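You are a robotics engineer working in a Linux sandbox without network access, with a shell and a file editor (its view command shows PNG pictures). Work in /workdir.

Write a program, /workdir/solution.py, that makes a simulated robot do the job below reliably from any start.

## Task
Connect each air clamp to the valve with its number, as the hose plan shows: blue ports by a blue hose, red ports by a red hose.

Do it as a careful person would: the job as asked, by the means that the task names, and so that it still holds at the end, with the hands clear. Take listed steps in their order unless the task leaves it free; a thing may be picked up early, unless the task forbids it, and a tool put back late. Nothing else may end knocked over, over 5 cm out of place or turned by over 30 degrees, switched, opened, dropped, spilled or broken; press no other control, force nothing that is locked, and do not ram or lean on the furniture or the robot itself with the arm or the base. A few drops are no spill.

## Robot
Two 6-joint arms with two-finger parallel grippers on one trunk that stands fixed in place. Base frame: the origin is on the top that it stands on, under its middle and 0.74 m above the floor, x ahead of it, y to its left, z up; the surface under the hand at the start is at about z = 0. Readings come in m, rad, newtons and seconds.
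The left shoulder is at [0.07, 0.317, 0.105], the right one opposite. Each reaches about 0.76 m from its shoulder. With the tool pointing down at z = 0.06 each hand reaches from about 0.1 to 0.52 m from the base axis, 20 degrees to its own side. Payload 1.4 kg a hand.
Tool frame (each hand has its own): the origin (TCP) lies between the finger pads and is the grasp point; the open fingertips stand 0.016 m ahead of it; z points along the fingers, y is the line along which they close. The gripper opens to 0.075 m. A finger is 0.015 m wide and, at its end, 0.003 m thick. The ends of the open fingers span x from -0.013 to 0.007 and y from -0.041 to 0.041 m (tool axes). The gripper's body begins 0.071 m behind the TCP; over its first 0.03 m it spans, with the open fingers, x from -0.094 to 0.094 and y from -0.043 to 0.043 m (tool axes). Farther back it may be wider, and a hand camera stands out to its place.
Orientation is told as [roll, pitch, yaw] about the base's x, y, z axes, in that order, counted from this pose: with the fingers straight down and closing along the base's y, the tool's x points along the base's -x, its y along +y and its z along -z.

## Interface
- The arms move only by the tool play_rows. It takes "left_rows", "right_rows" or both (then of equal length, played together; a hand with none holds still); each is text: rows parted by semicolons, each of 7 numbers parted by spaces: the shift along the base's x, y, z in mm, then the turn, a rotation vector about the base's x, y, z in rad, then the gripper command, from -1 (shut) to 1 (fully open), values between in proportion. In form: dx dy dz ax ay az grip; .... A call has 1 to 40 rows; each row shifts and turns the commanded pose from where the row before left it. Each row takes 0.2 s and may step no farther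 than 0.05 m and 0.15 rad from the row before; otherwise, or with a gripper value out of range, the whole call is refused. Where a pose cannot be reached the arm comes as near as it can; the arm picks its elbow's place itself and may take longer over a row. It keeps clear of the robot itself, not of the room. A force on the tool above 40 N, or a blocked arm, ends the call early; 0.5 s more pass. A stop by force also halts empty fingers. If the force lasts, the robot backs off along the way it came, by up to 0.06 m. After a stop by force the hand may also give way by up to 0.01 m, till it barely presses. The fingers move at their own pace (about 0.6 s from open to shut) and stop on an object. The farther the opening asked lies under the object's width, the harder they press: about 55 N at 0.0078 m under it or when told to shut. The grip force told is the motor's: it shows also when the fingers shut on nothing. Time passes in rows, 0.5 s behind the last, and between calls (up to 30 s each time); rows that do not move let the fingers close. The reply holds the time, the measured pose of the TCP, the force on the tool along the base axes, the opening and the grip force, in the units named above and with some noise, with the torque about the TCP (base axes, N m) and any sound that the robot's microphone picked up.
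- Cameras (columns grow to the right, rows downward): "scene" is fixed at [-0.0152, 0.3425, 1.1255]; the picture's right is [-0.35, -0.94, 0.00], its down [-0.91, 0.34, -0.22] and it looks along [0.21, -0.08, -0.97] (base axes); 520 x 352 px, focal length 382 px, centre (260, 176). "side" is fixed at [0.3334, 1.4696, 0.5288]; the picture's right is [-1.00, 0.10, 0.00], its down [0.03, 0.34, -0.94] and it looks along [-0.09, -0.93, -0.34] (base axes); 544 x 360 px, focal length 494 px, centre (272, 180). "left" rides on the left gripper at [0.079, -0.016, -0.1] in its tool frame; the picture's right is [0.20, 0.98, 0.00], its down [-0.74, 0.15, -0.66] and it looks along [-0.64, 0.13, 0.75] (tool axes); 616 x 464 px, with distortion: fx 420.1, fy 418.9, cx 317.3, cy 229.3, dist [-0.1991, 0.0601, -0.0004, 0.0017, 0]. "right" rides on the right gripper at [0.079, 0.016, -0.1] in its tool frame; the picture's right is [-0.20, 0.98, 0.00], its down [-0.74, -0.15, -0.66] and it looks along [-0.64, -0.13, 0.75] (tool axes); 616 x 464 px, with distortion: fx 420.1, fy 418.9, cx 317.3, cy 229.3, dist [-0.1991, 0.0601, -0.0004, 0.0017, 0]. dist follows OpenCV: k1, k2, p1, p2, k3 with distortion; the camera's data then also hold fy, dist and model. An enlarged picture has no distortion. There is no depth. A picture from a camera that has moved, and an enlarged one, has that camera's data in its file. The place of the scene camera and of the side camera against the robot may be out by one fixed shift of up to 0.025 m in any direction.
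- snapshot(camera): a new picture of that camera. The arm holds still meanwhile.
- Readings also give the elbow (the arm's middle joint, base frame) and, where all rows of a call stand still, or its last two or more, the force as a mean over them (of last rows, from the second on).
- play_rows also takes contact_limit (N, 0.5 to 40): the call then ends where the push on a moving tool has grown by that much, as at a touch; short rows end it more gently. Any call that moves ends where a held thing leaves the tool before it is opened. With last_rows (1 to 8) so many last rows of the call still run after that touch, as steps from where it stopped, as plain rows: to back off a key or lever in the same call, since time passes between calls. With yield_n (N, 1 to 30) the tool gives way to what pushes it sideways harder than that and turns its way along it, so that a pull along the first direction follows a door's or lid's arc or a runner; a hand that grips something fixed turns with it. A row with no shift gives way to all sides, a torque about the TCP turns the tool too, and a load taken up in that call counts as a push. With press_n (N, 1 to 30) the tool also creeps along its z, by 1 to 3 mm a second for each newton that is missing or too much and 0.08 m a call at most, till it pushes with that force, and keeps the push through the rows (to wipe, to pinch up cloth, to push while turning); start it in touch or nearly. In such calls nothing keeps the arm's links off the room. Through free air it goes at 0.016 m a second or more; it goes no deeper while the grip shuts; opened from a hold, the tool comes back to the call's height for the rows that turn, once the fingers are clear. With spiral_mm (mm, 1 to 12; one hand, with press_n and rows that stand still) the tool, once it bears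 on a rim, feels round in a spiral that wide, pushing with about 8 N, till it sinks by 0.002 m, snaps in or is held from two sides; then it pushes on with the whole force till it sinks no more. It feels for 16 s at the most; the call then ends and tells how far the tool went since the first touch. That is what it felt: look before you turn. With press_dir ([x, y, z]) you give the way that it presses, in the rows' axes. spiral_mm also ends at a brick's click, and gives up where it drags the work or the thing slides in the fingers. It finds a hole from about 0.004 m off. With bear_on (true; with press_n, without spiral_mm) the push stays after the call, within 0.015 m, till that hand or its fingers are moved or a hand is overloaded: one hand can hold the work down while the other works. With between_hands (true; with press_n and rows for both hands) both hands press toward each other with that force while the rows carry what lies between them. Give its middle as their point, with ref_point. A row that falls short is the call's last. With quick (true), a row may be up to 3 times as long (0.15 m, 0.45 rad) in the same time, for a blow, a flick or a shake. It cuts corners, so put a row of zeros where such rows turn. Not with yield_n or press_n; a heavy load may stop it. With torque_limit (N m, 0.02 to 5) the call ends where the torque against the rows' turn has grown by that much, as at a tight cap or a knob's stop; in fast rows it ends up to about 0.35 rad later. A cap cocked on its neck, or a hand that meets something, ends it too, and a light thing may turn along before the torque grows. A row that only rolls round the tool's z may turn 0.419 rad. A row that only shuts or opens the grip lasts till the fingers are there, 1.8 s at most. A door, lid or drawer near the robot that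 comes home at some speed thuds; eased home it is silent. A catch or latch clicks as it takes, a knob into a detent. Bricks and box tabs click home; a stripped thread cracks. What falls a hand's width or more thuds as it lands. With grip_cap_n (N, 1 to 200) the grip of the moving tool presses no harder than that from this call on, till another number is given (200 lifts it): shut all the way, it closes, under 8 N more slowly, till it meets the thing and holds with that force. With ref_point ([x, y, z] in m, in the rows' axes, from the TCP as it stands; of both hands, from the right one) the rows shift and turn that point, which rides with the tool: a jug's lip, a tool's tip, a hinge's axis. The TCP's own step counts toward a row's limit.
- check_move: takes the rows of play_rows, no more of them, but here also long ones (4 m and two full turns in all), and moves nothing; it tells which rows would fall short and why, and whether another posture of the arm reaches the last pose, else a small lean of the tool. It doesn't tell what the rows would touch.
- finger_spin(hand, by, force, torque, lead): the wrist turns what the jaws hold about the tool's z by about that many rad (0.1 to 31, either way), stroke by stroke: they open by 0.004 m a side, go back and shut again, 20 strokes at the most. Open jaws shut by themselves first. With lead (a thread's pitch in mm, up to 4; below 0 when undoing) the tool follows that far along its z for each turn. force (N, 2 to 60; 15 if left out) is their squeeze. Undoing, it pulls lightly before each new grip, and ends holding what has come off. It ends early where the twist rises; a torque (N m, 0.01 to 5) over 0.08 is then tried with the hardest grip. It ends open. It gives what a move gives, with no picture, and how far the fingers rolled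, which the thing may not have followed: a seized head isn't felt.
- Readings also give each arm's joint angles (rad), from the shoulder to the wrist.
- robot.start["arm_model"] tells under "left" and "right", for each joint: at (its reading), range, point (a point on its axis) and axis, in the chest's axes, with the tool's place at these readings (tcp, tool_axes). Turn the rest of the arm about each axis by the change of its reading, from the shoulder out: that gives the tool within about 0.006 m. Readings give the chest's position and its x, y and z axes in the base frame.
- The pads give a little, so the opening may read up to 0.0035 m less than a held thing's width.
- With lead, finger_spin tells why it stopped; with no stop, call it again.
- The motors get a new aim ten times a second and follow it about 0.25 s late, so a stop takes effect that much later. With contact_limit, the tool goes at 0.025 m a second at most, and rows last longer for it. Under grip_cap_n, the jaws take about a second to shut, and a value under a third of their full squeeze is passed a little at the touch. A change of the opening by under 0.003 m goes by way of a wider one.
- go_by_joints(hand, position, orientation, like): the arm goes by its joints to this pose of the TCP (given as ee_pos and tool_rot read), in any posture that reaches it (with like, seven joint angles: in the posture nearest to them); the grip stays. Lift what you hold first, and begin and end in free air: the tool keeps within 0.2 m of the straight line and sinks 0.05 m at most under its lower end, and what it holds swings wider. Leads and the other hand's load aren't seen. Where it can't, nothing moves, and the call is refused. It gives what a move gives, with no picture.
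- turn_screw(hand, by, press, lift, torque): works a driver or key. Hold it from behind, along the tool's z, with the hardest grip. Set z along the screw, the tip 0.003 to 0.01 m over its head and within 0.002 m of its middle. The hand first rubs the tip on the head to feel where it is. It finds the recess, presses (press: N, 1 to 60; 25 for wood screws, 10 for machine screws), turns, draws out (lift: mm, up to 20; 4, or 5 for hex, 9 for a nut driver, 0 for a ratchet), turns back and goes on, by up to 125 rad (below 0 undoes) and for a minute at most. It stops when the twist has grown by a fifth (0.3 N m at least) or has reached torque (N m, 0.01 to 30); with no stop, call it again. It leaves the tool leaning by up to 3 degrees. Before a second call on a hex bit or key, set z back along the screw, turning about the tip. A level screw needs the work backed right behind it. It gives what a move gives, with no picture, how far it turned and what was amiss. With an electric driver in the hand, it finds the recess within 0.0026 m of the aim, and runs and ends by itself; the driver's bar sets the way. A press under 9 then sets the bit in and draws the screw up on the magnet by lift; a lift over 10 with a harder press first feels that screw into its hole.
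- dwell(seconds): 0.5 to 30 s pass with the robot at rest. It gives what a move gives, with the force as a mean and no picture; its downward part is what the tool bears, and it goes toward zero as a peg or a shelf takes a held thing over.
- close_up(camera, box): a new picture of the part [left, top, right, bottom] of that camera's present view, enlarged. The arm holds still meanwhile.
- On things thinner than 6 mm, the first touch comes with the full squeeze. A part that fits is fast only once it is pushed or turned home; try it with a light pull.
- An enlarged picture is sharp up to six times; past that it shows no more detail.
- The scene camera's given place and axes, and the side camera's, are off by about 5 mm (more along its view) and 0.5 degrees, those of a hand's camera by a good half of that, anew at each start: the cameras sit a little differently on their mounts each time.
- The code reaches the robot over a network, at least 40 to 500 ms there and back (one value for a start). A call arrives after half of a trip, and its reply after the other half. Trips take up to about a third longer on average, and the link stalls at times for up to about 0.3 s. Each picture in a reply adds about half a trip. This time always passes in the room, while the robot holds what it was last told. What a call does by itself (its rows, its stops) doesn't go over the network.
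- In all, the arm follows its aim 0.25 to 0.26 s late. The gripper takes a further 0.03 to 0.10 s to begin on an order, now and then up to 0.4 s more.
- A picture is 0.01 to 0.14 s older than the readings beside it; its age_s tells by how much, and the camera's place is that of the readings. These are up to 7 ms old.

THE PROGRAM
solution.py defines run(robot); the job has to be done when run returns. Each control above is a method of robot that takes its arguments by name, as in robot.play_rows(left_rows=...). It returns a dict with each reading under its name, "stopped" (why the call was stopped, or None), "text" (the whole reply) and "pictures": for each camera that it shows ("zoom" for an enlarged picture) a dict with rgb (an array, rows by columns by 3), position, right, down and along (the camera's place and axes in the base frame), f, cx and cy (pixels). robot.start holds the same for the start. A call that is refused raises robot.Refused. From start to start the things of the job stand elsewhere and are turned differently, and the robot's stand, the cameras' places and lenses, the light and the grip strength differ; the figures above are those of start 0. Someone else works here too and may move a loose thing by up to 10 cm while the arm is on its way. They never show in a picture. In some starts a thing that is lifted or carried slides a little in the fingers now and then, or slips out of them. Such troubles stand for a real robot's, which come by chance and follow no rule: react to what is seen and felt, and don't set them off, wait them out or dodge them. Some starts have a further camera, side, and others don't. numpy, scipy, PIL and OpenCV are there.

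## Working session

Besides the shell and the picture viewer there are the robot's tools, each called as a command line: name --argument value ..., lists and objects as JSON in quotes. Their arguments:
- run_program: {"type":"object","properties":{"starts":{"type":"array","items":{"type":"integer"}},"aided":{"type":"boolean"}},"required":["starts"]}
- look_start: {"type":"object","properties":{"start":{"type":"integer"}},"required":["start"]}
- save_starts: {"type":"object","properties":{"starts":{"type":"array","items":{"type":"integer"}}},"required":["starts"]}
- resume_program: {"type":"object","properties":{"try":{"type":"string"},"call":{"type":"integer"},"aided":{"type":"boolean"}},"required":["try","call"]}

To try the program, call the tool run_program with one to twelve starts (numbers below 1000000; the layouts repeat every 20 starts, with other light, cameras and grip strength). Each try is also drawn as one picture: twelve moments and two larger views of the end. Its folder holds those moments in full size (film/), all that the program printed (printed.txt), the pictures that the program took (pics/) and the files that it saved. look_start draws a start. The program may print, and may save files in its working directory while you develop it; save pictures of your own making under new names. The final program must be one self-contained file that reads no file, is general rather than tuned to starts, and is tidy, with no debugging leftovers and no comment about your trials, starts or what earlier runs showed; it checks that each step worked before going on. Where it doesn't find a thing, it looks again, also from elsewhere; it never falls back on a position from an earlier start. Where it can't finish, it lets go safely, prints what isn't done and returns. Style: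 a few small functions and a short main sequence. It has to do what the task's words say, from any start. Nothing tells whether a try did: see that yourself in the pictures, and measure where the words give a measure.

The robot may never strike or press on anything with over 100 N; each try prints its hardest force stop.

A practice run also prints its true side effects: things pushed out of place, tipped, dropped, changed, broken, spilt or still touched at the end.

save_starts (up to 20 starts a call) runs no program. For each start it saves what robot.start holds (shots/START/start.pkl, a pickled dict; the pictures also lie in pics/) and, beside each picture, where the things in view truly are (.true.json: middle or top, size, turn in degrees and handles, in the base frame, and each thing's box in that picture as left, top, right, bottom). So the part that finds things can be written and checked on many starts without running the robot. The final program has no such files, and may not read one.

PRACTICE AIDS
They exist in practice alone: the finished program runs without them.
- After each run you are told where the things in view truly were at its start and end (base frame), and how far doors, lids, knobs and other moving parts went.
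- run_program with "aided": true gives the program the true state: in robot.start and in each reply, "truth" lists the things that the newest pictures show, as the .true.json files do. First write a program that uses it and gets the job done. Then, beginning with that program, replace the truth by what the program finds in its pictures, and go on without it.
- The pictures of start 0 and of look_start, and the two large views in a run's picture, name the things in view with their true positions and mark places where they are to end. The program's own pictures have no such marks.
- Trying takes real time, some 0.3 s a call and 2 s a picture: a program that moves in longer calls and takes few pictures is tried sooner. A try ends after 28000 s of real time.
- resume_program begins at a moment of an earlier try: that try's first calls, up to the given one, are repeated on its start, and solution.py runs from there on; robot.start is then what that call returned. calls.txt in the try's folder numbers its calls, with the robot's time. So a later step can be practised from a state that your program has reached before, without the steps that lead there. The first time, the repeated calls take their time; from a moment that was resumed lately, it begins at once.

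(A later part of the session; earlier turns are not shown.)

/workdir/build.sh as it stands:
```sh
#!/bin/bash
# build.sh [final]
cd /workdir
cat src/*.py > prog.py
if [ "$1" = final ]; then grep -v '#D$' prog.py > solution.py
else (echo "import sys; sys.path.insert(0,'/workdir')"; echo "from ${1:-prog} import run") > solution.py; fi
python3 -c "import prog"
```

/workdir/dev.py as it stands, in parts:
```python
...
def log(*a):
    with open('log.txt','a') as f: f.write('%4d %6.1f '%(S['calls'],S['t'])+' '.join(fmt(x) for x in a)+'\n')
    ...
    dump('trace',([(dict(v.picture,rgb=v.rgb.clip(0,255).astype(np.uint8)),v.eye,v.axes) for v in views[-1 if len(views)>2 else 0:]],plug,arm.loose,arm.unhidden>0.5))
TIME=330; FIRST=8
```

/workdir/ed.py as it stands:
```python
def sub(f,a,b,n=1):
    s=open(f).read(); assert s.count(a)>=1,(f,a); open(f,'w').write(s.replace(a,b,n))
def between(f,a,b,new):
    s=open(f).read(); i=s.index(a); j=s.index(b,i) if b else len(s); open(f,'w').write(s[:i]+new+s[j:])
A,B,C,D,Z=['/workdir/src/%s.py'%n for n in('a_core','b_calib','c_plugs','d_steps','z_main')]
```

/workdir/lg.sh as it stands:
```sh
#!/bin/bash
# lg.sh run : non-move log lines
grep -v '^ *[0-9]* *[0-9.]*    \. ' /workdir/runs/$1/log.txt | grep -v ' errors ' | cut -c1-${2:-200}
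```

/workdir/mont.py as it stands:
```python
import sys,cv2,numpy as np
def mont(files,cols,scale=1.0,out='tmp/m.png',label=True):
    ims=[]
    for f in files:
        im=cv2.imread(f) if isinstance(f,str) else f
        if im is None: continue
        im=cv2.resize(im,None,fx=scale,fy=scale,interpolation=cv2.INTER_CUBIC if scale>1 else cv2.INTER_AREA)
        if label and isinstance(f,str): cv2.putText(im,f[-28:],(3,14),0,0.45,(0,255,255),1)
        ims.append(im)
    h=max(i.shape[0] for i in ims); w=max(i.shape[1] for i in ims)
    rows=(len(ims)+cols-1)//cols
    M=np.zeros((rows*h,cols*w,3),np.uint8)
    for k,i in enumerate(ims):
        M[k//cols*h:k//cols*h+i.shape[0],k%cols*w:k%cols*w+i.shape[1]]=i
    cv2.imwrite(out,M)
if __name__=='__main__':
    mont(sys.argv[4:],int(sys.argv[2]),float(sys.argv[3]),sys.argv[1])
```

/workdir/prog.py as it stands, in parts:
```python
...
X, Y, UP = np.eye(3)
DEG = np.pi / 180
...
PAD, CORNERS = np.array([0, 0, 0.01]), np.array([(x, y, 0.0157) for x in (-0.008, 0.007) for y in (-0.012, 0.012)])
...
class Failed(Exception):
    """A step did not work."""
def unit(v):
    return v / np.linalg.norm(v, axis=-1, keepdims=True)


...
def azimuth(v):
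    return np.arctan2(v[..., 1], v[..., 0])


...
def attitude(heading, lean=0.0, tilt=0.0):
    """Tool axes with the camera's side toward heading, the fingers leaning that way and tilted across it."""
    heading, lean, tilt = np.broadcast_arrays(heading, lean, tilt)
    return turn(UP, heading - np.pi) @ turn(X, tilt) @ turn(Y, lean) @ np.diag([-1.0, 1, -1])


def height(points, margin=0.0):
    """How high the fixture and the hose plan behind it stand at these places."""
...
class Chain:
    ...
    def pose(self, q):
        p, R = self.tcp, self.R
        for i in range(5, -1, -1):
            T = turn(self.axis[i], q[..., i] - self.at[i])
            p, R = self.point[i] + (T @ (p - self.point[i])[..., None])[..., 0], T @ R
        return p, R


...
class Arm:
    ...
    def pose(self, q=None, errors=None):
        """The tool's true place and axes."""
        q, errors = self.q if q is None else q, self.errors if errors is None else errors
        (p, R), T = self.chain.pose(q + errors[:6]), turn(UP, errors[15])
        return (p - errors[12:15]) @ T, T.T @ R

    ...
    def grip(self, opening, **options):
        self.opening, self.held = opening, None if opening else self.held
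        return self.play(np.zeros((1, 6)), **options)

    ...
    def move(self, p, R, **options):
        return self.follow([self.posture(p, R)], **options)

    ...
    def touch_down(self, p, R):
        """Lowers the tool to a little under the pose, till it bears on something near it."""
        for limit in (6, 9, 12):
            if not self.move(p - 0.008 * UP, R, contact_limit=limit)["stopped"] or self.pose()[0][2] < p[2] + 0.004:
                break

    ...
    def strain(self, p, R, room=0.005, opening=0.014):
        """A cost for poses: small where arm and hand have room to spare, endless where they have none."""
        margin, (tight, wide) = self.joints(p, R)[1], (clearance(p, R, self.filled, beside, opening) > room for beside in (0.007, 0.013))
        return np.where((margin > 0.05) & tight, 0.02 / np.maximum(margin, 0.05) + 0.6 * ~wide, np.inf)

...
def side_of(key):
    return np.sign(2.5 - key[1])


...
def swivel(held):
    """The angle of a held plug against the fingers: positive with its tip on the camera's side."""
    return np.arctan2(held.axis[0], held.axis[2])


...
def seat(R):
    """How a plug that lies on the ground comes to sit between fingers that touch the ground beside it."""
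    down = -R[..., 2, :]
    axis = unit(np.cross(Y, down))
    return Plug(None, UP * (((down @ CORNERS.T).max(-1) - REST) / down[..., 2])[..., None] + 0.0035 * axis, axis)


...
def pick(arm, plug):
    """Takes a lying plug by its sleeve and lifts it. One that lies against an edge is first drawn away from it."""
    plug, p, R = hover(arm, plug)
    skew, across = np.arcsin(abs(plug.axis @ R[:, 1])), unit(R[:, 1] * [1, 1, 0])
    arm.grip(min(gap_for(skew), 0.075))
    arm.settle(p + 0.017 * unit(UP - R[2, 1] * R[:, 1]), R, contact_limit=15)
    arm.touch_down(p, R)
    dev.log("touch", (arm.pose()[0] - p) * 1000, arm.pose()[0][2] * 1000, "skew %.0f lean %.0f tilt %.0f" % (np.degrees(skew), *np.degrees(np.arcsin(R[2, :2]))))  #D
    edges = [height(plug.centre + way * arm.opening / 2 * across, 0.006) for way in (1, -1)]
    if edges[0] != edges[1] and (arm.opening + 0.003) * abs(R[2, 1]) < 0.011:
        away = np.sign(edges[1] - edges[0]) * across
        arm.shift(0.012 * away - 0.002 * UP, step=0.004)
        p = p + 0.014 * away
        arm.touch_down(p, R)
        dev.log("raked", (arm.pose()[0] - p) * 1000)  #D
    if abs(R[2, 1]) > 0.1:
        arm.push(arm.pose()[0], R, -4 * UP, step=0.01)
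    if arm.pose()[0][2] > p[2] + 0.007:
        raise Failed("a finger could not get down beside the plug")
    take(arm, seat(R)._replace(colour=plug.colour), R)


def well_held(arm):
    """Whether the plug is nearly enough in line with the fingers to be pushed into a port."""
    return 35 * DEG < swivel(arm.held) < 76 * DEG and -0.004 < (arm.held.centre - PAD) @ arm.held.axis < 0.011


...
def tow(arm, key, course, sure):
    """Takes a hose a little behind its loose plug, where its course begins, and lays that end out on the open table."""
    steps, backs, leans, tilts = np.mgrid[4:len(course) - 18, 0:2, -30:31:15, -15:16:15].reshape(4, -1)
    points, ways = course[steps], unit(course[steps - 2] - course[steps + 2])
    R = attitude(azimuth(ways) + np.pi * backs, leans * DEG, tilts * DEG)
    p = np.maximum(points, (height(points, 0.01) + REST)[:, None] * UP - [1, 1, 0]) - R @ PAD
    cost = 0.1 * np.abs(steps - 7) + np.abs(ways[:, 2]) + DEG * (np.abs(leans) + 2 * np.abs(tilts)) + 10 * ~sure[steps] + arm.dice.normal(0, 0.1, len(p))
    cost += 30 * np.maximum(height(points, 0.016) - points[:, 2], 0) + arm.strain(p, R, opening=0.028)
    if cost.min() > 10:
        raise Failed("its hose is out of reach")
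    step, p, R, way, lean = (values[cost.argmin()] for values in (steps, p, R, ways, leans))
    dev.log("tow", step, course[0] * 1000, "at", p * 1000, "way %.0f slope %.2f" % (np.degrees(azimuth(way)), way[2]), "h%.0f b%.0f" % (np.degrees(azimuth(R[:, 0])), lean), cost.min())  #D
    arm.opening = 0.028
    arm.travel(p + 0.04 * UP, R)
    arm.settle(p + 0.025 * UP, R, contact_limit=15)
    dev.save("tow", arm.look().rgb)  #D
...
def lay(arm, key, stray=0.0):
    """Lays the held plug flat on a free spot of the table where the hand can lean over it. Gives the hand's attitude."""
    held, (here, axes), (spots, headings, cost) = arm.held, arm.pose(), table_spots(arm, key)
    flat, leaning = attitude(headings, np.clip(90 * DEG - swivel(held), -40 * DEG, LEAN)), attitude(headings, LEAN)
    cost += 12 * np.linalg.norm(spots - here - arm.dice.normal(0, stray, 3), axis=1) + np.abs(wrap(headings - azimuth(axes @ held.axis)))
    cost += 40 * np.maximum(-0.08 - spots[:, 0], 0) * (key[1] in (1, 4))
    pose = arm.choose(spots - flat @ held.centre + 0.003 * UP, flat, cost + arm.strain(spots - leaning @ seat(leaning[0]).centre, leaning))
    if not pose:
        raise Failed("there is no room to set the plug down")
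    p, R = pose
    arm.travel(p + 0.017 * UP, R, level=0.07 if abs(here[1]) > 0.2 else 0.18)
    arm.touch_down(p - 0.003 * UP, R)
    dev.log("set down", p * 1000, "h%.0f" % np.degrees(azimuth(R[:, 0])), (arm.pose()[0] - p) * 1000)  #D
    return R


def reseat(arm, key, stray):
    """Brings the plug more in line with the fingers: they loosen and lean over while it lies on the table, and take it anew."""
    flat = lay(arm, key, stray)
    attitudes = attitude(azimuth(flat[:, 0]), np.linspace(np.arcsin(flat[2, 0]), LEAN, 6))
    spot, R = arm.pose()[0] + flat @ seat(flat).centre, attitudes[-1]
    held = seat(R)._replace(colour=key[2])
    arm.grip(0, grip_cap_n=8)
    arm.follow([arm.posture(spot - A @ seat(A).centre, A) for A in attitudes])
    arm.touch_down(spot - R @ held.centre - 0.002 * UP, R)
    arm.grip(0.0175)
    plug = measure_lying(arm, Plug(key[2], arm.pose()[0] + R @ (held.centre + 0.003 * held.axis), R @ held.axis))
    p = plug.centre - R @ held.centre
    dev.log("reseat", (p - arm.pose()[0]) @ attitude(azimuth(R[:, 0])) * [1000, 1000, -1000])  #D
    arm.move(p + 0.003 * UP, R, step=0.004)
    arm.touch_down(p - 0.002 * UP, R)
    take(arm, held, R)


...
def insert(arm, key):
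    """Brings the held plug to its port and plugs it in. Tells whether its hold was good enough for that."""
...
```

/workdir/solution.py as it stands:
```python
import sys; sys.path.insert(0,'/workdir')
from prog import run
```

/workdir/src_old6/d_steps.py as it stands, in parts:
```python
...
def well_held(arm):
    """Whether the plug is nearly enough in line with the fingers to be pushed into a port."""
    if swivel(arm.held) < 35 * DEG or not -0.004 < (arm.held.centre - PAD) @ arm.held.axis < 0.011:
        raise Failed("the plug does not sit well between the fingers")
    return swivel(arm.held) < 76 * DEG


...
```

run_program --starts '[200,209]'

```text
start 200: the program ran to its end; ended at 497 s after 285 calls; force stops 0; side effects: none; picture: runs/040_start200/film.png
truly, at the start (base frame, m): blue clamp hose middle [0.164, 0.512, 0.003]; blue hose plug middle [0.128, 0.403, 0.007], turned 172.0 degrees; blue hose plug middle [0.168, 0.398, 0.007], turned 172.0 degrees; red clamp hose middle [0.336, 0.607, 0.003]; red hose plug middle [0.293, 0.501, 0.007], turned 165.0 degrees; red hose plug middle [0.333, 0.493, 0.007], turned 169.0 degrees; blue clamp hose middle [0.402, 0.596, 0.003]; blue hose plug middle [0.386, 0.484, 0.007], turned 178.0 degrees; blue hose plug middle [0.424, 0.482, 0.007], turned -177.0 degrees; red clamp hose middle [0.52, 0.646, 0.003]; red hose plug middle [0.472, 0.542, 0.007], turned 165.0 degrees; red hose plug middle [0.511, 0.532, 0.007], turned 165.0 degrees; blue clamp hose middle [0.209, -0.124, 0.003]; blue hose plug middle [0.162, -0.021, 0.007], turned 16.0 degrees; blue hose plug middle [0.2, -0.008, 0.007], turned 15.0 degrees; red clamp hose middle [0.294, -0.137, 0.003]
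truly, at the end (base frame, m): blue clamp hose middle [0.164, 0.512, 0.003]; blue hose plug middle [0.128, 0.403, 0.007], turned 172.0 degrees; blue hose plug middle [0.168, 0.398, 0.007], turned 172.0 degrees; red clamp hose middle [0.336, 0.607, 0.003]; red hose plug middle [0.333, 0.493, 0.007], turned 169.0 degrees; blue clamp hose middle [0.402, 0.596, 0.003]; red clamp hose middle [0.52, 0.646, 0.003]; red hose plug middle [0.472, 0.542, 0.007], turned 165.0 degrees; red hose plug middle [0.511, 0.532, 0.007], turned 165.0 degrees; blue clamp hose middle [0.166, -0.132, 0.003]; blue hose plug middle [0.162, -0.02, 0.007], turned -5.0 degrees; blue hose plug middle [0.202, -0.02, 0.007], turned -9.0 degrees; red clamp hose middle [0.456, 0.074, 0.111]; red hose plug middle [0.499, 0.153, 0.055], turned 14.0 degrees; red hose plug middle [0.365, 0.09, 0.055], turned -44.0 degrees; blue clamp hose middle [0.41, 0.082, 0.119]
clamp 4, red port: the fingers did not close on the plug
Not connected: clamp 1 red, valve 1 red, clamp 1 blue, valve 1 blue, clamp 2 red, valve 2 red, clamp 2 blue, valve 2 blue, clamp 3 red, valve 3 red, clamp 3 blue, valve 3 blue

start 209: the program ran to its end; ended at 396 s after 250 calls; force stops 0; side effects: none; picture: runs/040_start209/film.png
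truly, at the start (base frame, m): blue clamp hose middle [0.191, 0.509, 0.003]; blue hose plug middle [0.108, 0.43, 0.007], turned 144.0 degrees; blue hose plug middle [0.14, 0.406, 0.007], turned 144.0 degrees; red clamp hose middle [0.265, 0.63, 0.003]; red hose plug middle [0.28, 0.516, 0.007], turned -162.0 degrees; red hose plug middle [0.319, 0.528, 0.007], turned -162.0 degrees; blue clamp hose middle [0.372, 0.656, 0.011]; blue hose plug middle [0.359, 0.542, 0.007], turned 2.0 degrees; blue hose plug middle [0.399, 0.547, 0.007], turned 8.0 degrees; red clamp hose middle [0.434, 0.618, 0.003]; red hose plug middle [0.453, 0.506, 0.007], turned -163.0 degrees; red hose plug middle [0.491, 0.518, 0.007], turned -160.0 degrees; blue clamp hose middle [0.179, -0.13, 0.003]; blue hose plug middle [0.198, -0.017, 0.007], turned -19.0 degrees; blue hose plug middle [0.235, -0.03, 0.007], turned -19.0 degrees; red clamp hose middle [0.354, -0.111, 0.003]
truly, at the end (base frame, m): blue clamp hose middle [0.191, 0.509, 0.003]; blue hose plug middle [0.108, 0.43, 0.007], turned 144.0 degrees; blue hose plug middle [0.14, 0.406, 0.007], turned 144.0 degrees; red clamp hose middle [0.265, 0.63, 0.003]; red hose plug middle [0.28, 0.516, 0.007], turned -162.0 degrees; red hose plug middle [0.319, 0.528, 0.007], turned -162.0 degrees; blue clamp hose middle [0.372, 0.656, 0.011]; blue hose plug middle [0.359, 0.542, 0.007], turned 2.0 degrees; blue hose plug middle [0.399, 0.547, 0.007], turned 8.0 degrees; red clamp hose middle [0.434, 0.618, 0.003]; red hose plug middle [0.453, 0.506, 0.007], turned -163.0 degrees; red hose plug middle [0.491, 0.518, 0.007], turned -160.0 degrees; blue clamp hose middle [0.179, -0.13, 0.003]; blue hose plug middle [0.198, -0.017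, 0.007], turned -19.0 degrees; blue hose plug middle [0.235, -0.03, 0.007], turned -19.0 degrees; red clamp hose middle [0.469, 0.087, 0.074]
clamp 4, blue port: the fingers did not close on the plug
Not connected: clamp 1 red, valve 1 red, clamp 1 blue, valve 1 blue, clamp 2 red, valve 2 red, clamp 2 blue, valve 2 blue, valve 4 blue, clamp 3 red, valve 3 red, clamp 3 blue, valve 3 blue
```

```bash
cd /workdir; python3 sm.py 040; for s in 200 209; do ./lg.sh 040_start$s 200 | grep -E '=====|lying|touch|held|set down|reseat|FAILED|standing' | cut -c1-130 | head -42; done
```

```text
040_start200 496.4s  c4r@12:.prrr[close on the plug]=.p= v4r@93:....pr= c4b@142:.pr= v4b@182:...T[close on the hose]...T...Prm=
040_start209 395.2s  c4r@12:.pr= v4r@53:...pr= c4b@97:.pr[close on the plug]=.p[down beside the plug]....T.p[down beside the plug]....T.pr=
  12   25.7 ===== ('clamp', 4, 'red')
  17   36.9 lying [ -18.9 -286.6    6.6] [ 0.27  0.96 -0.02] 0.80 1 
  20   43.0 touch [ 0.48 -0.09  2.47] 18.15 skew 5 lean 7 tilt 0
  23   45.6 held [ 5.6  0.1 10.9] phi 84 was 83 support 0.78 
  25   51.2 set down [ -25.4 -314.4   20.5] h40 [ 1.55  1.16 -2.41]
  30   57.6 lying [ -15.4 -304.9    8.7] [ 0.72  0.69 -0.02] 0.78 1 
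  30   57.6 reseat [ 6.67 -1.19 -0.19]
  35   63.6 held [ 8.7 -0.4 18.1] phi 57 was 57 support 0.77 
  37   68.8 set down [ -34.7 -318.9   21. ] h30 [ 1.59  1.03 -1.32]
  42   75.3 lying [ -17.9 -307.4    9.1] [ 0.82  0.57 -0.01] 0.81 1 
  42   75.3 reseat [ 8.38 -1.2   0.57]
  47   81.8 held [ 8.9 -0.1 17.6] phi 57 was 57 support 0.78 
  51   90.5 set down [ -94.7 -338.6   20.4] h30 [1.66 0.86 1.83]
  56   97.1 lying [ -77.2 -325.9    9.5] [0.77 0.64 0.  ] 0.80 1 
  56   97.1 reseat [ 9.77 -2.24 -1.44]
  60  103.7 FAILED ('clamp', 4, 'red') the fingers did not close on the plug
  64  107.4 ===== ('clamp', 4, 'red')
  66  112.7 standing ('clamp', 4, 'red') [ 0.71  0.84 -0.27] 0.10
  71  127.2 lying [ -61.8 -315.3    9.2] [ 0.82  0.57 -0.02] 0.80 1 
  77  136.3 touch [-0.39  1.41 -0.57] 18.71 skew 0 lean 32 tilt 0
  80  138.9 held [ 2.7  0.1 13.4] phi 59 was 58 support 0.92 
  84  148.3 held [ 2.8  0.1 13.4] phi 60 was 58 support 0.90 
  93  161.4 standing ('clamp', 4, 'red') [-0.48  0.67  0.15] 0.66
  93  161.4 ===== ('valve', 4, 'red')
 104  186.1 lying [ -29.5 -209.4    8. ] [-0.82  0.57  0.03] 0.86 1 
 109  194.1 touch [-0.12 -0.92  0.43] 19.36 skew 0 lean 7 tilt 10
 113  197.7 held [ 4.1  0.1 12.1] phi 83 was 83 support 0.76 
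 115  204.7 set down [ -42.9 -234.9   22. ] h60 [ 2.15  1.15 -2.91]
 120  211.3 lying [ -39.6 -230.1   10.1] [0.44 0.9  0.07] 0.74 1 
 120  211.3 reseat [-0.23 -1.24  2.61]
 125  217.3 held [ 4.5  0.1 13.5] phi 64 was 57 support 0.58 
 131  229.3 held [ 4.6  0.1 13.4] phi 64 was 64 support 0.80 
 142  246.7 standing ('valve', 4, 'red') [-1.07  0.17  0.4 ] 0.63
 142  246.7 ===== ('clamp', 4, 'blue')
 147  260.8 lying [  70.1 -281.2    8.9] [-0.19  0.98  0.03] 0.86 1 
 153  269.5 touch [ 0.08 -0.24  0.09] 18.28 skew 5 lean -12 tilt 0
 156  272.1 held [ 3.31 -0.1   9.69] phi 103 was 102 support 0.74 
 160  280.4 set down [  19.3 -250.9   20.7] h50 [-1.4  1.3 10.1]
 165  287.9 lying [  28.2 -242.4    9. ] [0.57 0.81 0.12] 0.81 2 
 165  287.9 reseat [ 11.4   0.3 -11.9]
 170  294.8 held [ 3.8  0.4 15.9] phi 62 was 57 support 0.83 
 173  303.1 held [ 3.7  0.4 16.1] phi 62 was 62 support 0.90 
  12   23.7 ===== ('clamp', 4, 'red')
  17   35.5 lying [  -6.8 -251.1   10.6] [-0.24  0.97  0.  ] 0.81 1 
  23   42.6 touch [-0.46  0.96  3.5 ] 23.17 skew 0 lean 7 tilt 0
  26   44.9 held [ 3.4 -0.1 10.4] phi 85 was 83 support 0.62 
  30   52.7 set down [  -3.  -273.7   20.4] h50 [1.62 0.94 2.56]
  35   58.4 lying [   0.5 -269.    13.6] [ 0.56  0.83 -0.06] 0.68 1 
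  35   58.4 reseat [ 0.47 -0.66 -0.63]
  40   63.5 held [ 4.1 -0.  15.7] phi 60 was 57 support 0.84 
  43   70.9 held [ 3.8  0.  16.2] phi 60 was 60 support 0.91 
  53   84.0 standing ('clamp', 4, 'red') [-0.29  0.69  0.05] 0.66
  53   84.0 ===== ('valve', 4, 'red')
  62  104.5 lying [ -57.5 -212.6    9.2] [-0.9   0.44  0.01] 0.89 1 
  66  110.2 touch [-0.5  -0.3   2.61] 21.40 skew 0 lean 12 tilt 0
  69  112.5 held [ 2.8  0.3 11.9] phi 78 was 78 support 0.64 
  71  117.4 set down [ -54.9 -288.4   21.5] h-160 [1.33 1.34 0.34]
  76  123.2 lying [ -61.9 -292.9   12.2] [-0.92 -0.38  0.02] 0.86 1 
  76  123.2 reseat [ 1.62 -0.13 -0.57]
  81  128.0 held [ 4.5  0.4 14.9] phi 60 was 57 support 0.83 
  86  138.1 held [ 4.1  0.1 15.4] phi 58 was 60 support 0.88 
  97  152.7 standing ('valve', 4, 'red') [-1.53  1.11 -0.2 ] 0.57
  97  152.7 ===== ('clamp', 4, 'blue')
 102  165.8 lying [  79.8 -270.1   10.7] [-0.37  0.93  0.01] 0.79 1 
 107  172.6 touch [-0.76  0.12  3.65] 25.16 skew 0 lean -7 tilt 10
 111  175.8 held [ 2.9  0.  11. ] phi 98 was 98 support 0.83 
 115  183.3 set down [  19.1 -251.1   21.8] h50 [-0.4  0.5 11.7]
 120  189.9 lying [  18.9 -240.    12.9] [ 0.46  0.89 -0.04] 0.73 2 
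 120  189.9 reseat [  5.8  -7.4 -12.9]
 125  197.3 FAILED ('clamp', 4, 'blue') the fingers did not close on the plug
 129  199.9 ===== ('clamp', 4, 'blue')
 131  205.0 standing ('clamp', 4, 'blue') [-0.04  0.27 -3.29] 0.07
 136  219.1 lying [  46.1 -245.1   12.2] [ 0.73  0.69 -0.03] 0.71 1 
 141  226.8 touch [ 6.39 -1.1   8.43] 30.71 skew 0 lean 32 tilt 0
 141  226.8 FAILED ('clamp', 4, 'blue') a finger could not get down beside the plug
 172  277.8 lying [ -51.  -252.9   11.5] [-0.27  0.96 -0.05] 0.73 2 
 177  284.1 touch [ 1.6  0.6 14.1] 34.74 skew 0 lean 7 tilt 0
 177  284.1 FAILED ('clamp', 4, 'blue') a finger could not get down beside the plug
 207  336.3 lying [   0.4 -215.2   10.1] [-0.47  0.88  0.01] 0.84 2 
 213  344.8 touch [0.72 1.5  2.14] 21.35 skew 0 lean 7 tilt 0
 216  347.0 held [ 1.3  0.  10.7] phi 83 was 83 support 0.66 
 218  353.0 set down [  38.3 -232.    20.9] h50 [-0.72  0.68  0.68]
 225  361.4 lying [  42.  -228.5    9.8] [0.66 0.74 0.13] 0.71 1 
 225  361.4 reseat [-2.04 -0.57 -0.56]
```

```bash
cd /workdir; awk '$1>=24 && $1<=60' runs/040_start200/log.txt | cut -c1-150; python3 mont.py tmp/m.png 4 0.7 runs/040_start200/dbg/{0030_fit,0035_fit,0042_fit,0056_fit,0165_fit}.jpg runs/040_start209/dbg/{0102_fit,0120_fit,0136_fit,0172_fit,0207_fit,0225_fit}.jpg; ./lg.sh 040_start209 | grep survey | awk '$1>=97' | head -12;  ./lg.sh 040_start200 | grep survey | awk '$1>=142' | head -2
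```

```text
  24   49.1    . 7 p [ -26.1 -312.7   36.4] h40 b7 F [1.6, -3.6, 0.1] M [0.02, 0.02, 0.02] w13.8 g55   
  25   51.2    . 1 p [ -23.8 -313.2   18.1] h40 b8 F [0.1, -0.1, -0.8] M [-0.02, -0.01, -0.02] w13.8 g55 {'contact_limit': 6} stopped in row 1 (left h
  25   51.2 set down [ -25.4 -314.4   20.5] h40 [ 1.55  1.16 -2.41]
  26   52.8    . 1 p [ -23.3 -314.1   19. ] h40 b8 F [-1.7, 2.7, -0.3] M [0.03, -0.03, 0.02] w14.6 g9 {'grip_cap_n': 8}  
  27   54.7    . 6 p [ -28.9 -316.9   19.4] h40 b32 F [-1.2, 2.7, 0.6] M [-0.05, 0.04, 0.02] w14.6 g10   
  28   56.1    . 1 p [ -27.1 -315.4   18.9] h40 b34 F [0.1, -4.3, 2.1] M [-0.04, 0.01, 0.03] w14.6 g9 {'contact_limit': 6} stopped in row 1 (left hand
  29   57.6    . 1 p [ -27.4 -316.6   18.9] h40 b33 F [-0.7, 2.9, 0.4] M [0.01, -0.02, 0.02] w17.6 g0   
  30   57.6 lying [ -15.4 -304.9    8.7] [ 0.72  0.69 -0.02] 0.78 1 
  30   57.6 reseat [ 6.67 -1.19 -0.19]
  31   59.9    . 2 p [ -23.9 -311.    19. ] h40 b33 F [0.4, -2.7, -0.7] M [-0.02, -0.01, 0.01] w17.5 g0   
  32   61.2    . 1 p [ -23.6 -310.1   19. ] h40 b33 F [-0.1, -1.6, -0.6] M [0.0, -0.01, 0.02] w17.5 g0 {'contact_limit': 6} stopped in row 1 (left han
  33   62.4    . 1 p [ -24.1 -310.4   19. ] h40 b33 F [0.2, 0.1, 1.1] M [0.0, -0.03, 0.0] w13.9 g55 {'grip_cap_n': 200}  
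  34   63.6    . 2 p [ -25.3 -311.    57.9] h40 b32 F [2.3, -3.6, 0.2] M [0.01, -0.02, -0.04] w13.9 g54   
  35   63.6 held [ 8.7 -0.4 18.1] phi 57 was 57 support 0.77 
  36   66.6    . 5 p [ -35.3 -319.    39.7] h30 b33 F [0.1, 0.4, 1.0] M [0.03, -0.01, 0.01] w13.9 g54   
  37   68.8    . 1 p [ -33.1 -317.9   19.6] h30 b34 F [-1.2, 3.6, 0.2] M [-0.02, -0.05, -0.02] w13.9 g55 {'contact_limit': 6} stopped in row 1 (left h
  37   68.8 set down [ -34.7 -318.9   21. ] h30 [ 1.59  1.03 -1.32]
  38   70.3    . 1 p [ -33.3 -318.4   19.1] h30 b34 F [-0.7, 2.5, 1.3] M [0.0, -0.05, -0.03] w14.8 g10 {'grip_cap_n': 8}  
  39   72.4    . 6 p [ -32.8 -318.    19.2] h30 b33 F [-0.5, -0.6, 0.1] M [0.0, -0.04, 0.01] w14.8 g9   
  40   73.6    . 1 p [ -33.  -317.7   19.3] h30 b33 F [0.3, -1.2, 0.6] M [-0.01, 0.0, 0.01] w14.8 g10 {'contact_limit': 6} stopped in row 1 (left hand
  41   75.3    . 1 p [ -33.2 -317.6   18.6] h30 b33 F [0.2, 0.5, -1.0] M [0.02, -0.04, -0.02] w17.5 g0   
  42   75.3 lying [ -17.9 -307.4    9.1] [ 0.82  0.57 -0.01] 0.81 1 
  42   75.3 reseat [ 8.38 -1.2   0.57]
  43   77.7    . 3 p [ -27.9 -312.6   20.8] h30 b33 F [0.1, -2.6, 0.5] M [0.03, 0.03, -0.03] w17.5 g0   
  44   79.2    . 1 p [ -26.5 -311.9   18.4] h30 b33 F [0.1, -0.6, 0.1] M [0.02, -0.02, 0.02] w17.5 g0 {'contact_limit': 6} stopped in row 1 (left hand
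  45   80.4    . 1 p [ -26.2 -313.    19.1] h30 b33 F [-0.9, 1.9, 1.2] M [0.0, -0.02, 0.01] w14.1 g55 {'grip_cap_n': 200}  
  46   81.8    . 3 p [ -26.2 -312.4   55. ] h30 b33 F [0.0, -0.3, -1.3] M [-0.01, -0.06, 0.02] w14.0 g55   
  47   81.8 held [ 8.9 -0.1 17.6] phi 57 was 57 support 0.78 
  48   85.3    . 7 p [ -93.2 -339.3   41.9] h30 b33 F [-0.6, 0.7, 0.9] M [0.01, -0.04, -0.01] w14.0 g55   
  49   87.4    . 1 p [ -93.4 -337.2   22.3] h30 b34 F [-0.2, 1.4, -0.2] M [0.01, -0.01, 0.01] w14.0 g55 {'contact_limit': 6} stopped in row 1 (left ha
  50   88.9    . 1 p [ -93.  -337.6   21.9] h30 b34 F [0.3, 2.3, 0.2] M [-0.02, 0.02, 0.0] w14.0 g55 {'contact_limit': 9} stopped in row 1 (left hand)
  51   90.5    . 1 p [ -93.1 -337.7   22.2] h30 b34 F [0.5, 3.2, -0.9] M [0.02, 0.0, -0.02] w14.0 g55 {'contact_limit': 12} stopped in row 1 (left han
  51   90.5 set down [ -94.7 -338.6   20.4] h30 [1.66 0.86 1.83]
  52   92.1    . 1 p [ -93.5 -338.4   21.7] h30 b33 F [-0.7, 3.0, 0.5] M [-0.01, -0.01, 0.0] w14.4 g10 {'grip_cap_n': 8}  
  53   94.1    . 6 p [ -93.3 -337.9   21.6] h30 b33 F [-0.3, -1.6, 1.1] M [0.02, 0.0, 0.03] w14.4 g10   
  54   95.6    . 1 p [ -92.6 -337.5   21.7] h30 b34 F [-1.2, -2.3, 0.2] M [-0.01, 0.0, 0.03] w14.4 g9 {'contact_limit': 6} stopped in row 1 (left hand
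  55   97.1    . 1 p [ -93.2 -337.7   21. ] h30 b33 F [0.8, -2.9, 2.8] M [0.01, 0.06, 0.07] w17.4 g0   
  56   97.1 lying [ -77.2 -325.9    9.5] [0.77 0.64 0.  ] 0.80 1 
  56   97.1 reseat [ 9.77 -2.24 -1.44]
  57   99.5    . 3 p [ -87.  -331.    21.7] h30 b33 F [0.0, -3.3, -0.3] M [0.0, -0.02, 0.0] w17.8 g0   
  58  101.0    . 1 p [ -85.7 -330.3   21.8] h30 b33 F [-1.1, 1.1, 0.5] M [-0.01, -0.01, -0.03] w17.8 g0 {'contact_limit': 6} stopped in row 1 (left ha
  59  102.5    . 1 p [ -85.4 -330.7   21.4] h30 b34 F [0.2, -1.8, 0.0] M [0.02, 0.02, 0.01] w17.8 g0 {'contact_limit': 9} stopped in row 1 (left hand)
  60  103.7    . 1 p [ -85.3 -329.4   22.5] h30 b34 F [-1.3, -0.3, 3.8] M [-0.02, -0.05, 0.0] w1.9 g55 {'grip_cap_n': 200}  
  60  103.7 FAILED ('clamp', 4, 'red') the fingers did not close on the plug
 100  160.4 survey b(-119,-286,8)70 b(83,-271,8)110 b(-158,-273,8)70 b(46,-287,8)110
 134  210.8 survey b(-120,-288,8)70 b(-158,-275,8)70 b(27,-238,8)70 b(46,-246,8)40
 148  233.1 survey b(-120,-286,8)70 b(-158,-272,8)70 b(26,-234,8)70 b(50,-246,8)40
 150  235.4 survey b(26,-233,8)70 b(50,-244,8)40 b(-120,-286,8)70 r(163,-269,8)100 r(202,-260,8)100
 152  239.5 survey b(-123,-291,8)70 b(-160,-277,8)70 b(45,-248,8)40 r(161,-274,8)100
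 154  244.5 survey b(-118,-285,8)70 b(-156,-272,8)70 b(27,-234,8)80
 170  272.4 survey b(-51,-259,8)110 b(-64,-270,8)130 r(164,-275,8)100 r(203,-266,8)110
 184  291.8 survey b(-121,-287,8)70 b(-49,-255,8)110 b(-160,-274,8)70 b(-64,-265,8)120
 186  294.2 survey b(-157,-274,8)70 b(-49,-256,8)110 b(-119,-288,8)70 b(-63,-268,8)130
 188  298.3 survey b(-121,-290,8)70 b(-63,-268,8)130 b(-159,-277,8)70 b(-49,-257,8)-70 r(160,-272,8)100
 190  303.2 survey b(-119,-285,8)70 b(-49,-248,8)110 b(-158,-273,8)70
 205  330.6 survey b(-159,-274,8)70 b(-121,-288,8)70 b(3,-218,8)120 b(-11,-228,8)130 r(164,-273,8)100
 145  254.8 survey b(32,-294,8)100 b(71,-288,8)100 b(-155,-279,8)80 b(-195,-280,8)80 r(140,-283,8)90
 185  325.2 survey b(19,-200,8)-10 b(-153,-279,8)80 b(-192,-278,8)80 r(184,-286,8)90 r(143,-283,8)90
```

View /workdir/tmp/m.png

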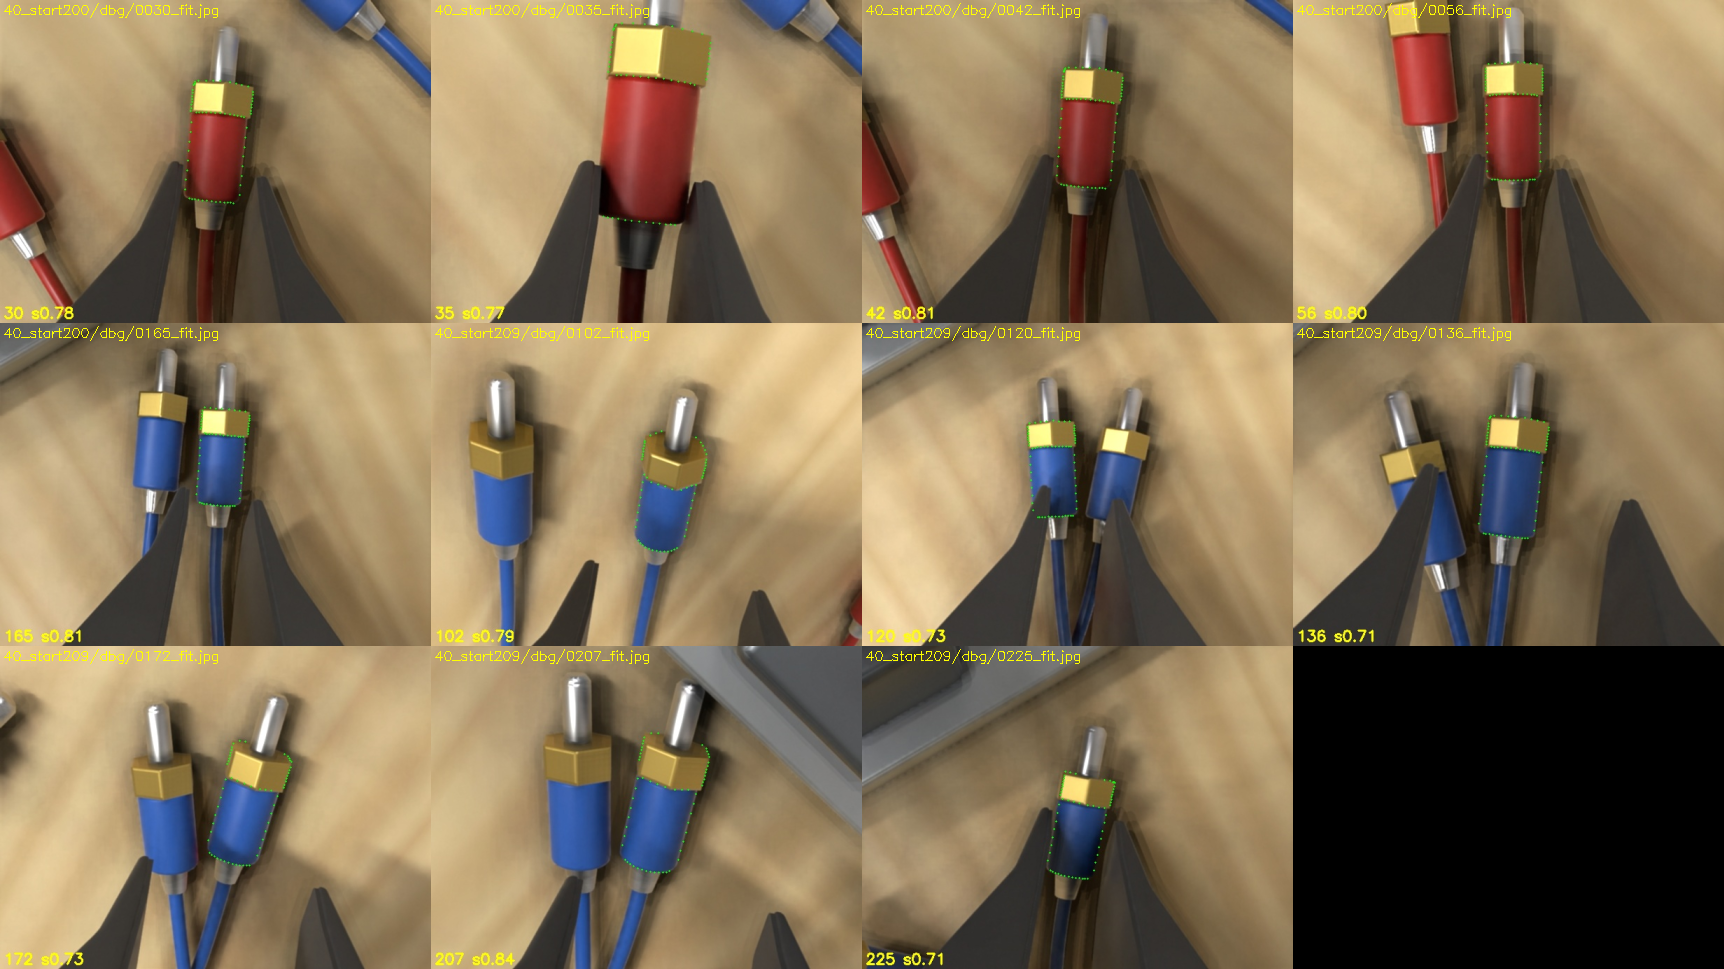

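```bash
cd /workdir; ./lg.sh 040_start200 200 | awk '$1>=182' | grep -vE 'before|near|caught|pivot|straight' | sed -E 's/[0-4]{30,}//' | cut -c1-150;  python3 mont.py tmp/m.png 3 0.7 $(ls runs/040_start200/dbg/*_tow*.jpg runs/040_start200/dbg/02*sideW.jpg)
```

```text
 182  317.5 standing ('clamp', 4, 'blue') [-0.13 -0.29 -0.05] 0.73
 182  317.5 ===== ('valve', 4, 'blue')
 185  325.2 survey b(19,-200,8)-10 b(-153,-279,8)80 b(-192,-278,8)80 r(184,-286,8)90 r(143,-283,8)90
 187  329.1 survey b(17,-203,8)-10
 187  329.1 trace 2  denied 0.01 end [  22.4 -203.7   15.1] (19,-200):1.23/51
 189  333.1 survey b(19,-203,8)-10 r(142,-284,8)90 r(185,-287,8)90
 189  333.1 trace 3  denied 0.01 end [  25.  -203.1   10.4] (19,-200):1.93/52
 189  333.1 tow 11 [  25.  -203.1   10.4] at [ -62.7 -187.9   61.2] way -12 slope -0.13 h168 b-15 1.84
 196  347.6 hose width 0.00 [ 0.19 -1.72 -7.34]
 196  347.6 FAILED ('valve', 4, 'blue') the fingers did not close on the hose
 203  357.1 survey b(-155,-280,8)80 b(-195,-281,8)90 b(22,-202,8)-10 r(142,-285,8)90 r(182,-288,8)90
 205  360.9 survey b(22,-204,8)0 r(181,-289,8)90 r(141,-286,8)90
 205  360.9 trace 2  denied 0.00 end [  19.6 -196.8    4.5] (22,-202):1.25/53
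 207  364.1 survey b(21,-204,8)-10 r(139,-285,8)90 r(182,-287,8)90
 207  364.1 trace 3  denied 0.00 end [  20.2 -196.6    3.3] (22,-202):1.95/52
 207  364.1 tow 16 [  20.2 -196.6    3.3] at [ -98.1 -178.4   61.5] way -15 slope -0.54 h165 b0 1.33
 212  377.4 hose width 3.50 [-0.04 -1.41 -0.86]
 212  377.4 tow to [ -36.  -199.1   25.5] h60
 214  383.3 hose width 3.50
 219  392.0 survey b(-156,-284,8)80 b(-196,-284,8)90 b(54,-293,8)-30 r(141,-289,8)90
 221  396.5 survey b(57,-293,8)-50 b(-152,-283,8)80 b(-192,-283,8)90 r(185,-291,8)80 r(143,-292,8)40
 221  396.5 trace 2  denied 0.00 end [  53.3 -290.4   14.2] (54,-293):1.24/52
 223  401.9 survey b(-155,-281,8)80 b(-195,-281,8)90 b(53,-290,8)-30 r(180,-288,8)80 r(140,-286,8)90
 223  401.9 trace 3  denied 0.02 end [  57.7 -286.5   10.2] (54,-293):1.92/51
 225  406.6 lying [  49.7 -287.8   10.2] [ 0.83 -0.56 -0.1 ] 0.84 1 
 230  414.0 touch [ 0.08  0.01 -1.43] 18.80 skew 45 lean 33 tilt 0
 233  416.7 held [0.67 0.25 9.96] phi 85 was 58 support 0.52 
 235  422.3 set down [  38.5 -290.3   20.4] h20 [-0.42  0.27 -3.14]
 240  428.6 lying [  39.7 -290.3    9.2] [0.95 0.24 0.17] 0.80 1 
 240  428.6 reseat [-1.93  0.65 -0.18]
 245  434.9 held [ 1.3  0.9 13.6] phi 65 was 57 support 0.70 
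 249  446.1 held [ 1.   0.8 14.2] phi 64 was 65 support 0.85 
 249  446.1 ring ('valve', 4, 'blue') h135 b-55 [ 0.64  1.82 -0.02] 0.86
 256  456.5 press 9 [ 0.73 -1.83 -4.42]
 261  464.4 held [ 0.8  0.4 14.2] phi 64 was 55 support 0.85 
 261  464.4 MISSED missed
 264  468.1 held [ 1.   0.5 14. ] phi 64 was 64 support 0.85 
 267  471.1 held [ 1.   0.5 14.2] phi 64 was 64 support 0.88 
 267  471.1 ring ('valve', 4, 'blue') h135 b-55 [0.16 1.05 0.04] 0.84
 274  481.7 press 9 [-1.53  1.4  -8.06]
 275  484.5 press 16 0 0 [  2.4  -0.8 -22.3] set()
 276  486.3 press 21 0 0 [  3.4  -1.2 -25.1] set()
 277  487.7 press 24 -2 0 [  5.4  -1.1 -28.6] {'snap'}
 281  492.6 standing ('valve', 4, 'blue') [-1.05  0.67  0.6 ] 0.77
```

View /workdir/tmp/m.png

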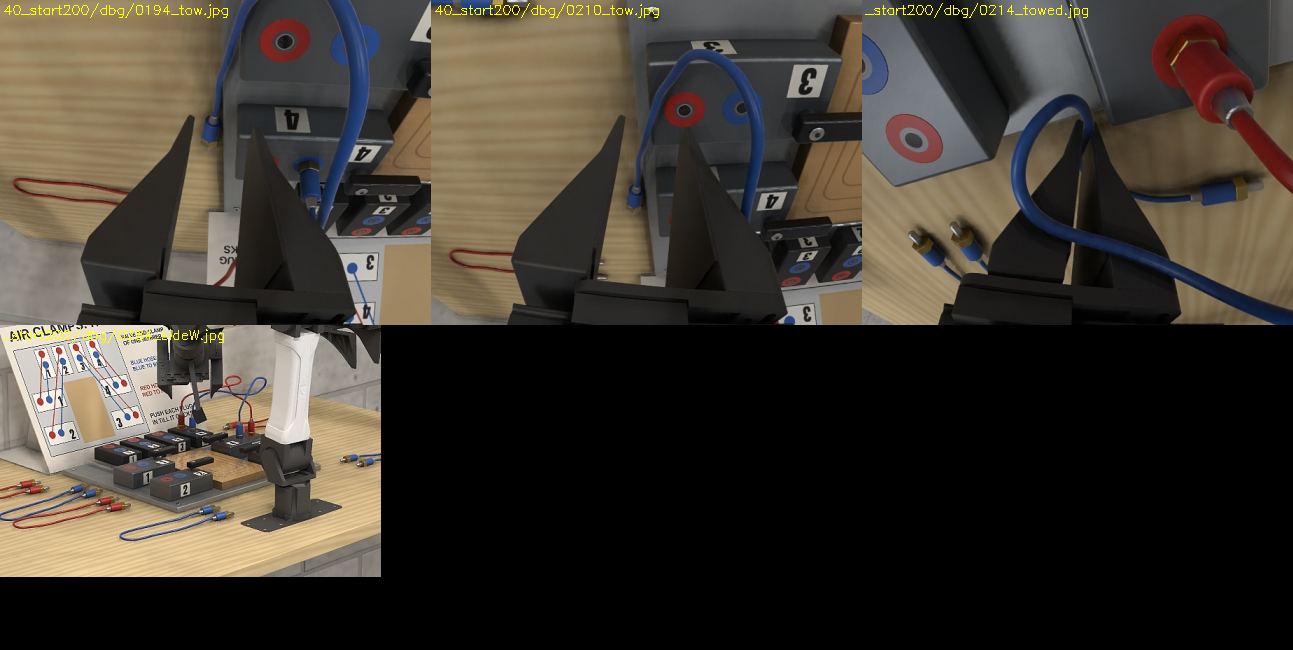

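```bash
cd /workdir; python3 - <<'E'
from ed import *
sub(D,"[..., None] + 0.0035 * axis, axis)","[..., None] + (0.0015 - 0.004 * down[..., :1].clip(max=0)) * axis, axis)")
sub(D,'''    edges = [height(plug.centre + way * arm.opening / 2 * across, 0.006) for way in (1, -1)]
''','''    edges = [max([height(finger, 0.006)] + [0.013 for other in arm.loose if np.linalg.norm(other.centre - finger) < 0.013])
             for finger in (plug.centre + way * arm.opening / 2 * across for way in (1, -1))]
''')
sub(D,"One that lies against an edge is first","One that lies against an edge or another plug is first")
sub(D,'''    return 35 * DEG < swivel(arm.held) < 76 * DEG and -0.004 < (arm.held.centre - PAD) @ arm.held.axis < 0.011''','''    if swivel(arm.held) < 35 * DEG or not -0.004 < (arm.held.centre - PAD) @ arm.held.axis < 0.011:
        raise Failed("the plug does not sit well between the fingers")
    return swivel(arm.held) < 76 * DEG''')
sub(D,"    cost += 30 * np.maximum(height(points, 0.016) - points[:, 2], 0) + arm.strain(p, R, opening=0.028)","    cost += 30 * np.maximum(height(points, 0.016) - points[:, 2], 0) + 10 * (height(points, 0.01) > points[:, 2] + 0.012) + arm.strain(p, R, opening=0.028)")
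sub(D,'''    arm.touch_down(p - 0.003 * UP, R)
    dev.log("set down", p * 1000, "h%.0f" % np.degrees(azimuth(R[:, 0])), (arm.pose()[0] - p) * 1000)  #D
    return R
''','''    for aside in (0.02, 0.02, 0):
        arm.touch_down(p - 0.003 * UP, R)
        dev.log("set down", p * 1000, "h%.0f" % np.degrees(azimuth(R[:, 0])), (arm.pose()[0] - p) * 1000)  #D
        if arm.pose()[0][2] < p[2] + 0.006 or not aside:
            return R
        arm.move(p + 0.02 * UP, R, step=0.01)
        p = p + aside * unit(np.sign(R[0, 1]) * R[:, 1] + 0.3 * side_of(key) * Y)
        arm.move(p + 0.017 * UP, R, step=0.01)
''')
sub(D,"    arm.grip(0.0175)\n","    arm.grip(0.019)\n")
E
sed -i 's/TIME=330; FIRST=8/TIME=1900; FIRST=0/' dev.py; echo 16 > limit.txt; ./build.sh; python3 - <<'E'
import sys; sys.path.insert(0,'/workdir')
import prog as P, numpy as np
for l in (-30,0,15,33):
    s=P.seat(P.attitude(0.3,l*P.DEG)); print(l,s.centre*1000,s.axis,(s.centre-P.PAD)@s.axis)
print(P.seat(P.attitude(np.zeros(3),np.array([-0.5,0,0.5]))).centre)
E
```

```text
-30 [ 1.3   0.   10.33] [ 0.87  0.   -0.5 ] 0.0009594010767585044
0 [1.5 0.  8.2] [ 1. -0.  0.] 0.0015
15 [ 2.45  0.   10.74] [ 0.97 -0.    0.26] 0.002555728627229149
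33 [ 3.09  0.   13.96] [ 0.84 -0.    0.54] 0.0047419834897886185
[[0.   0.   0.01]
 [0.   0.   0.01]
 [0.   0.   0.01]]
```

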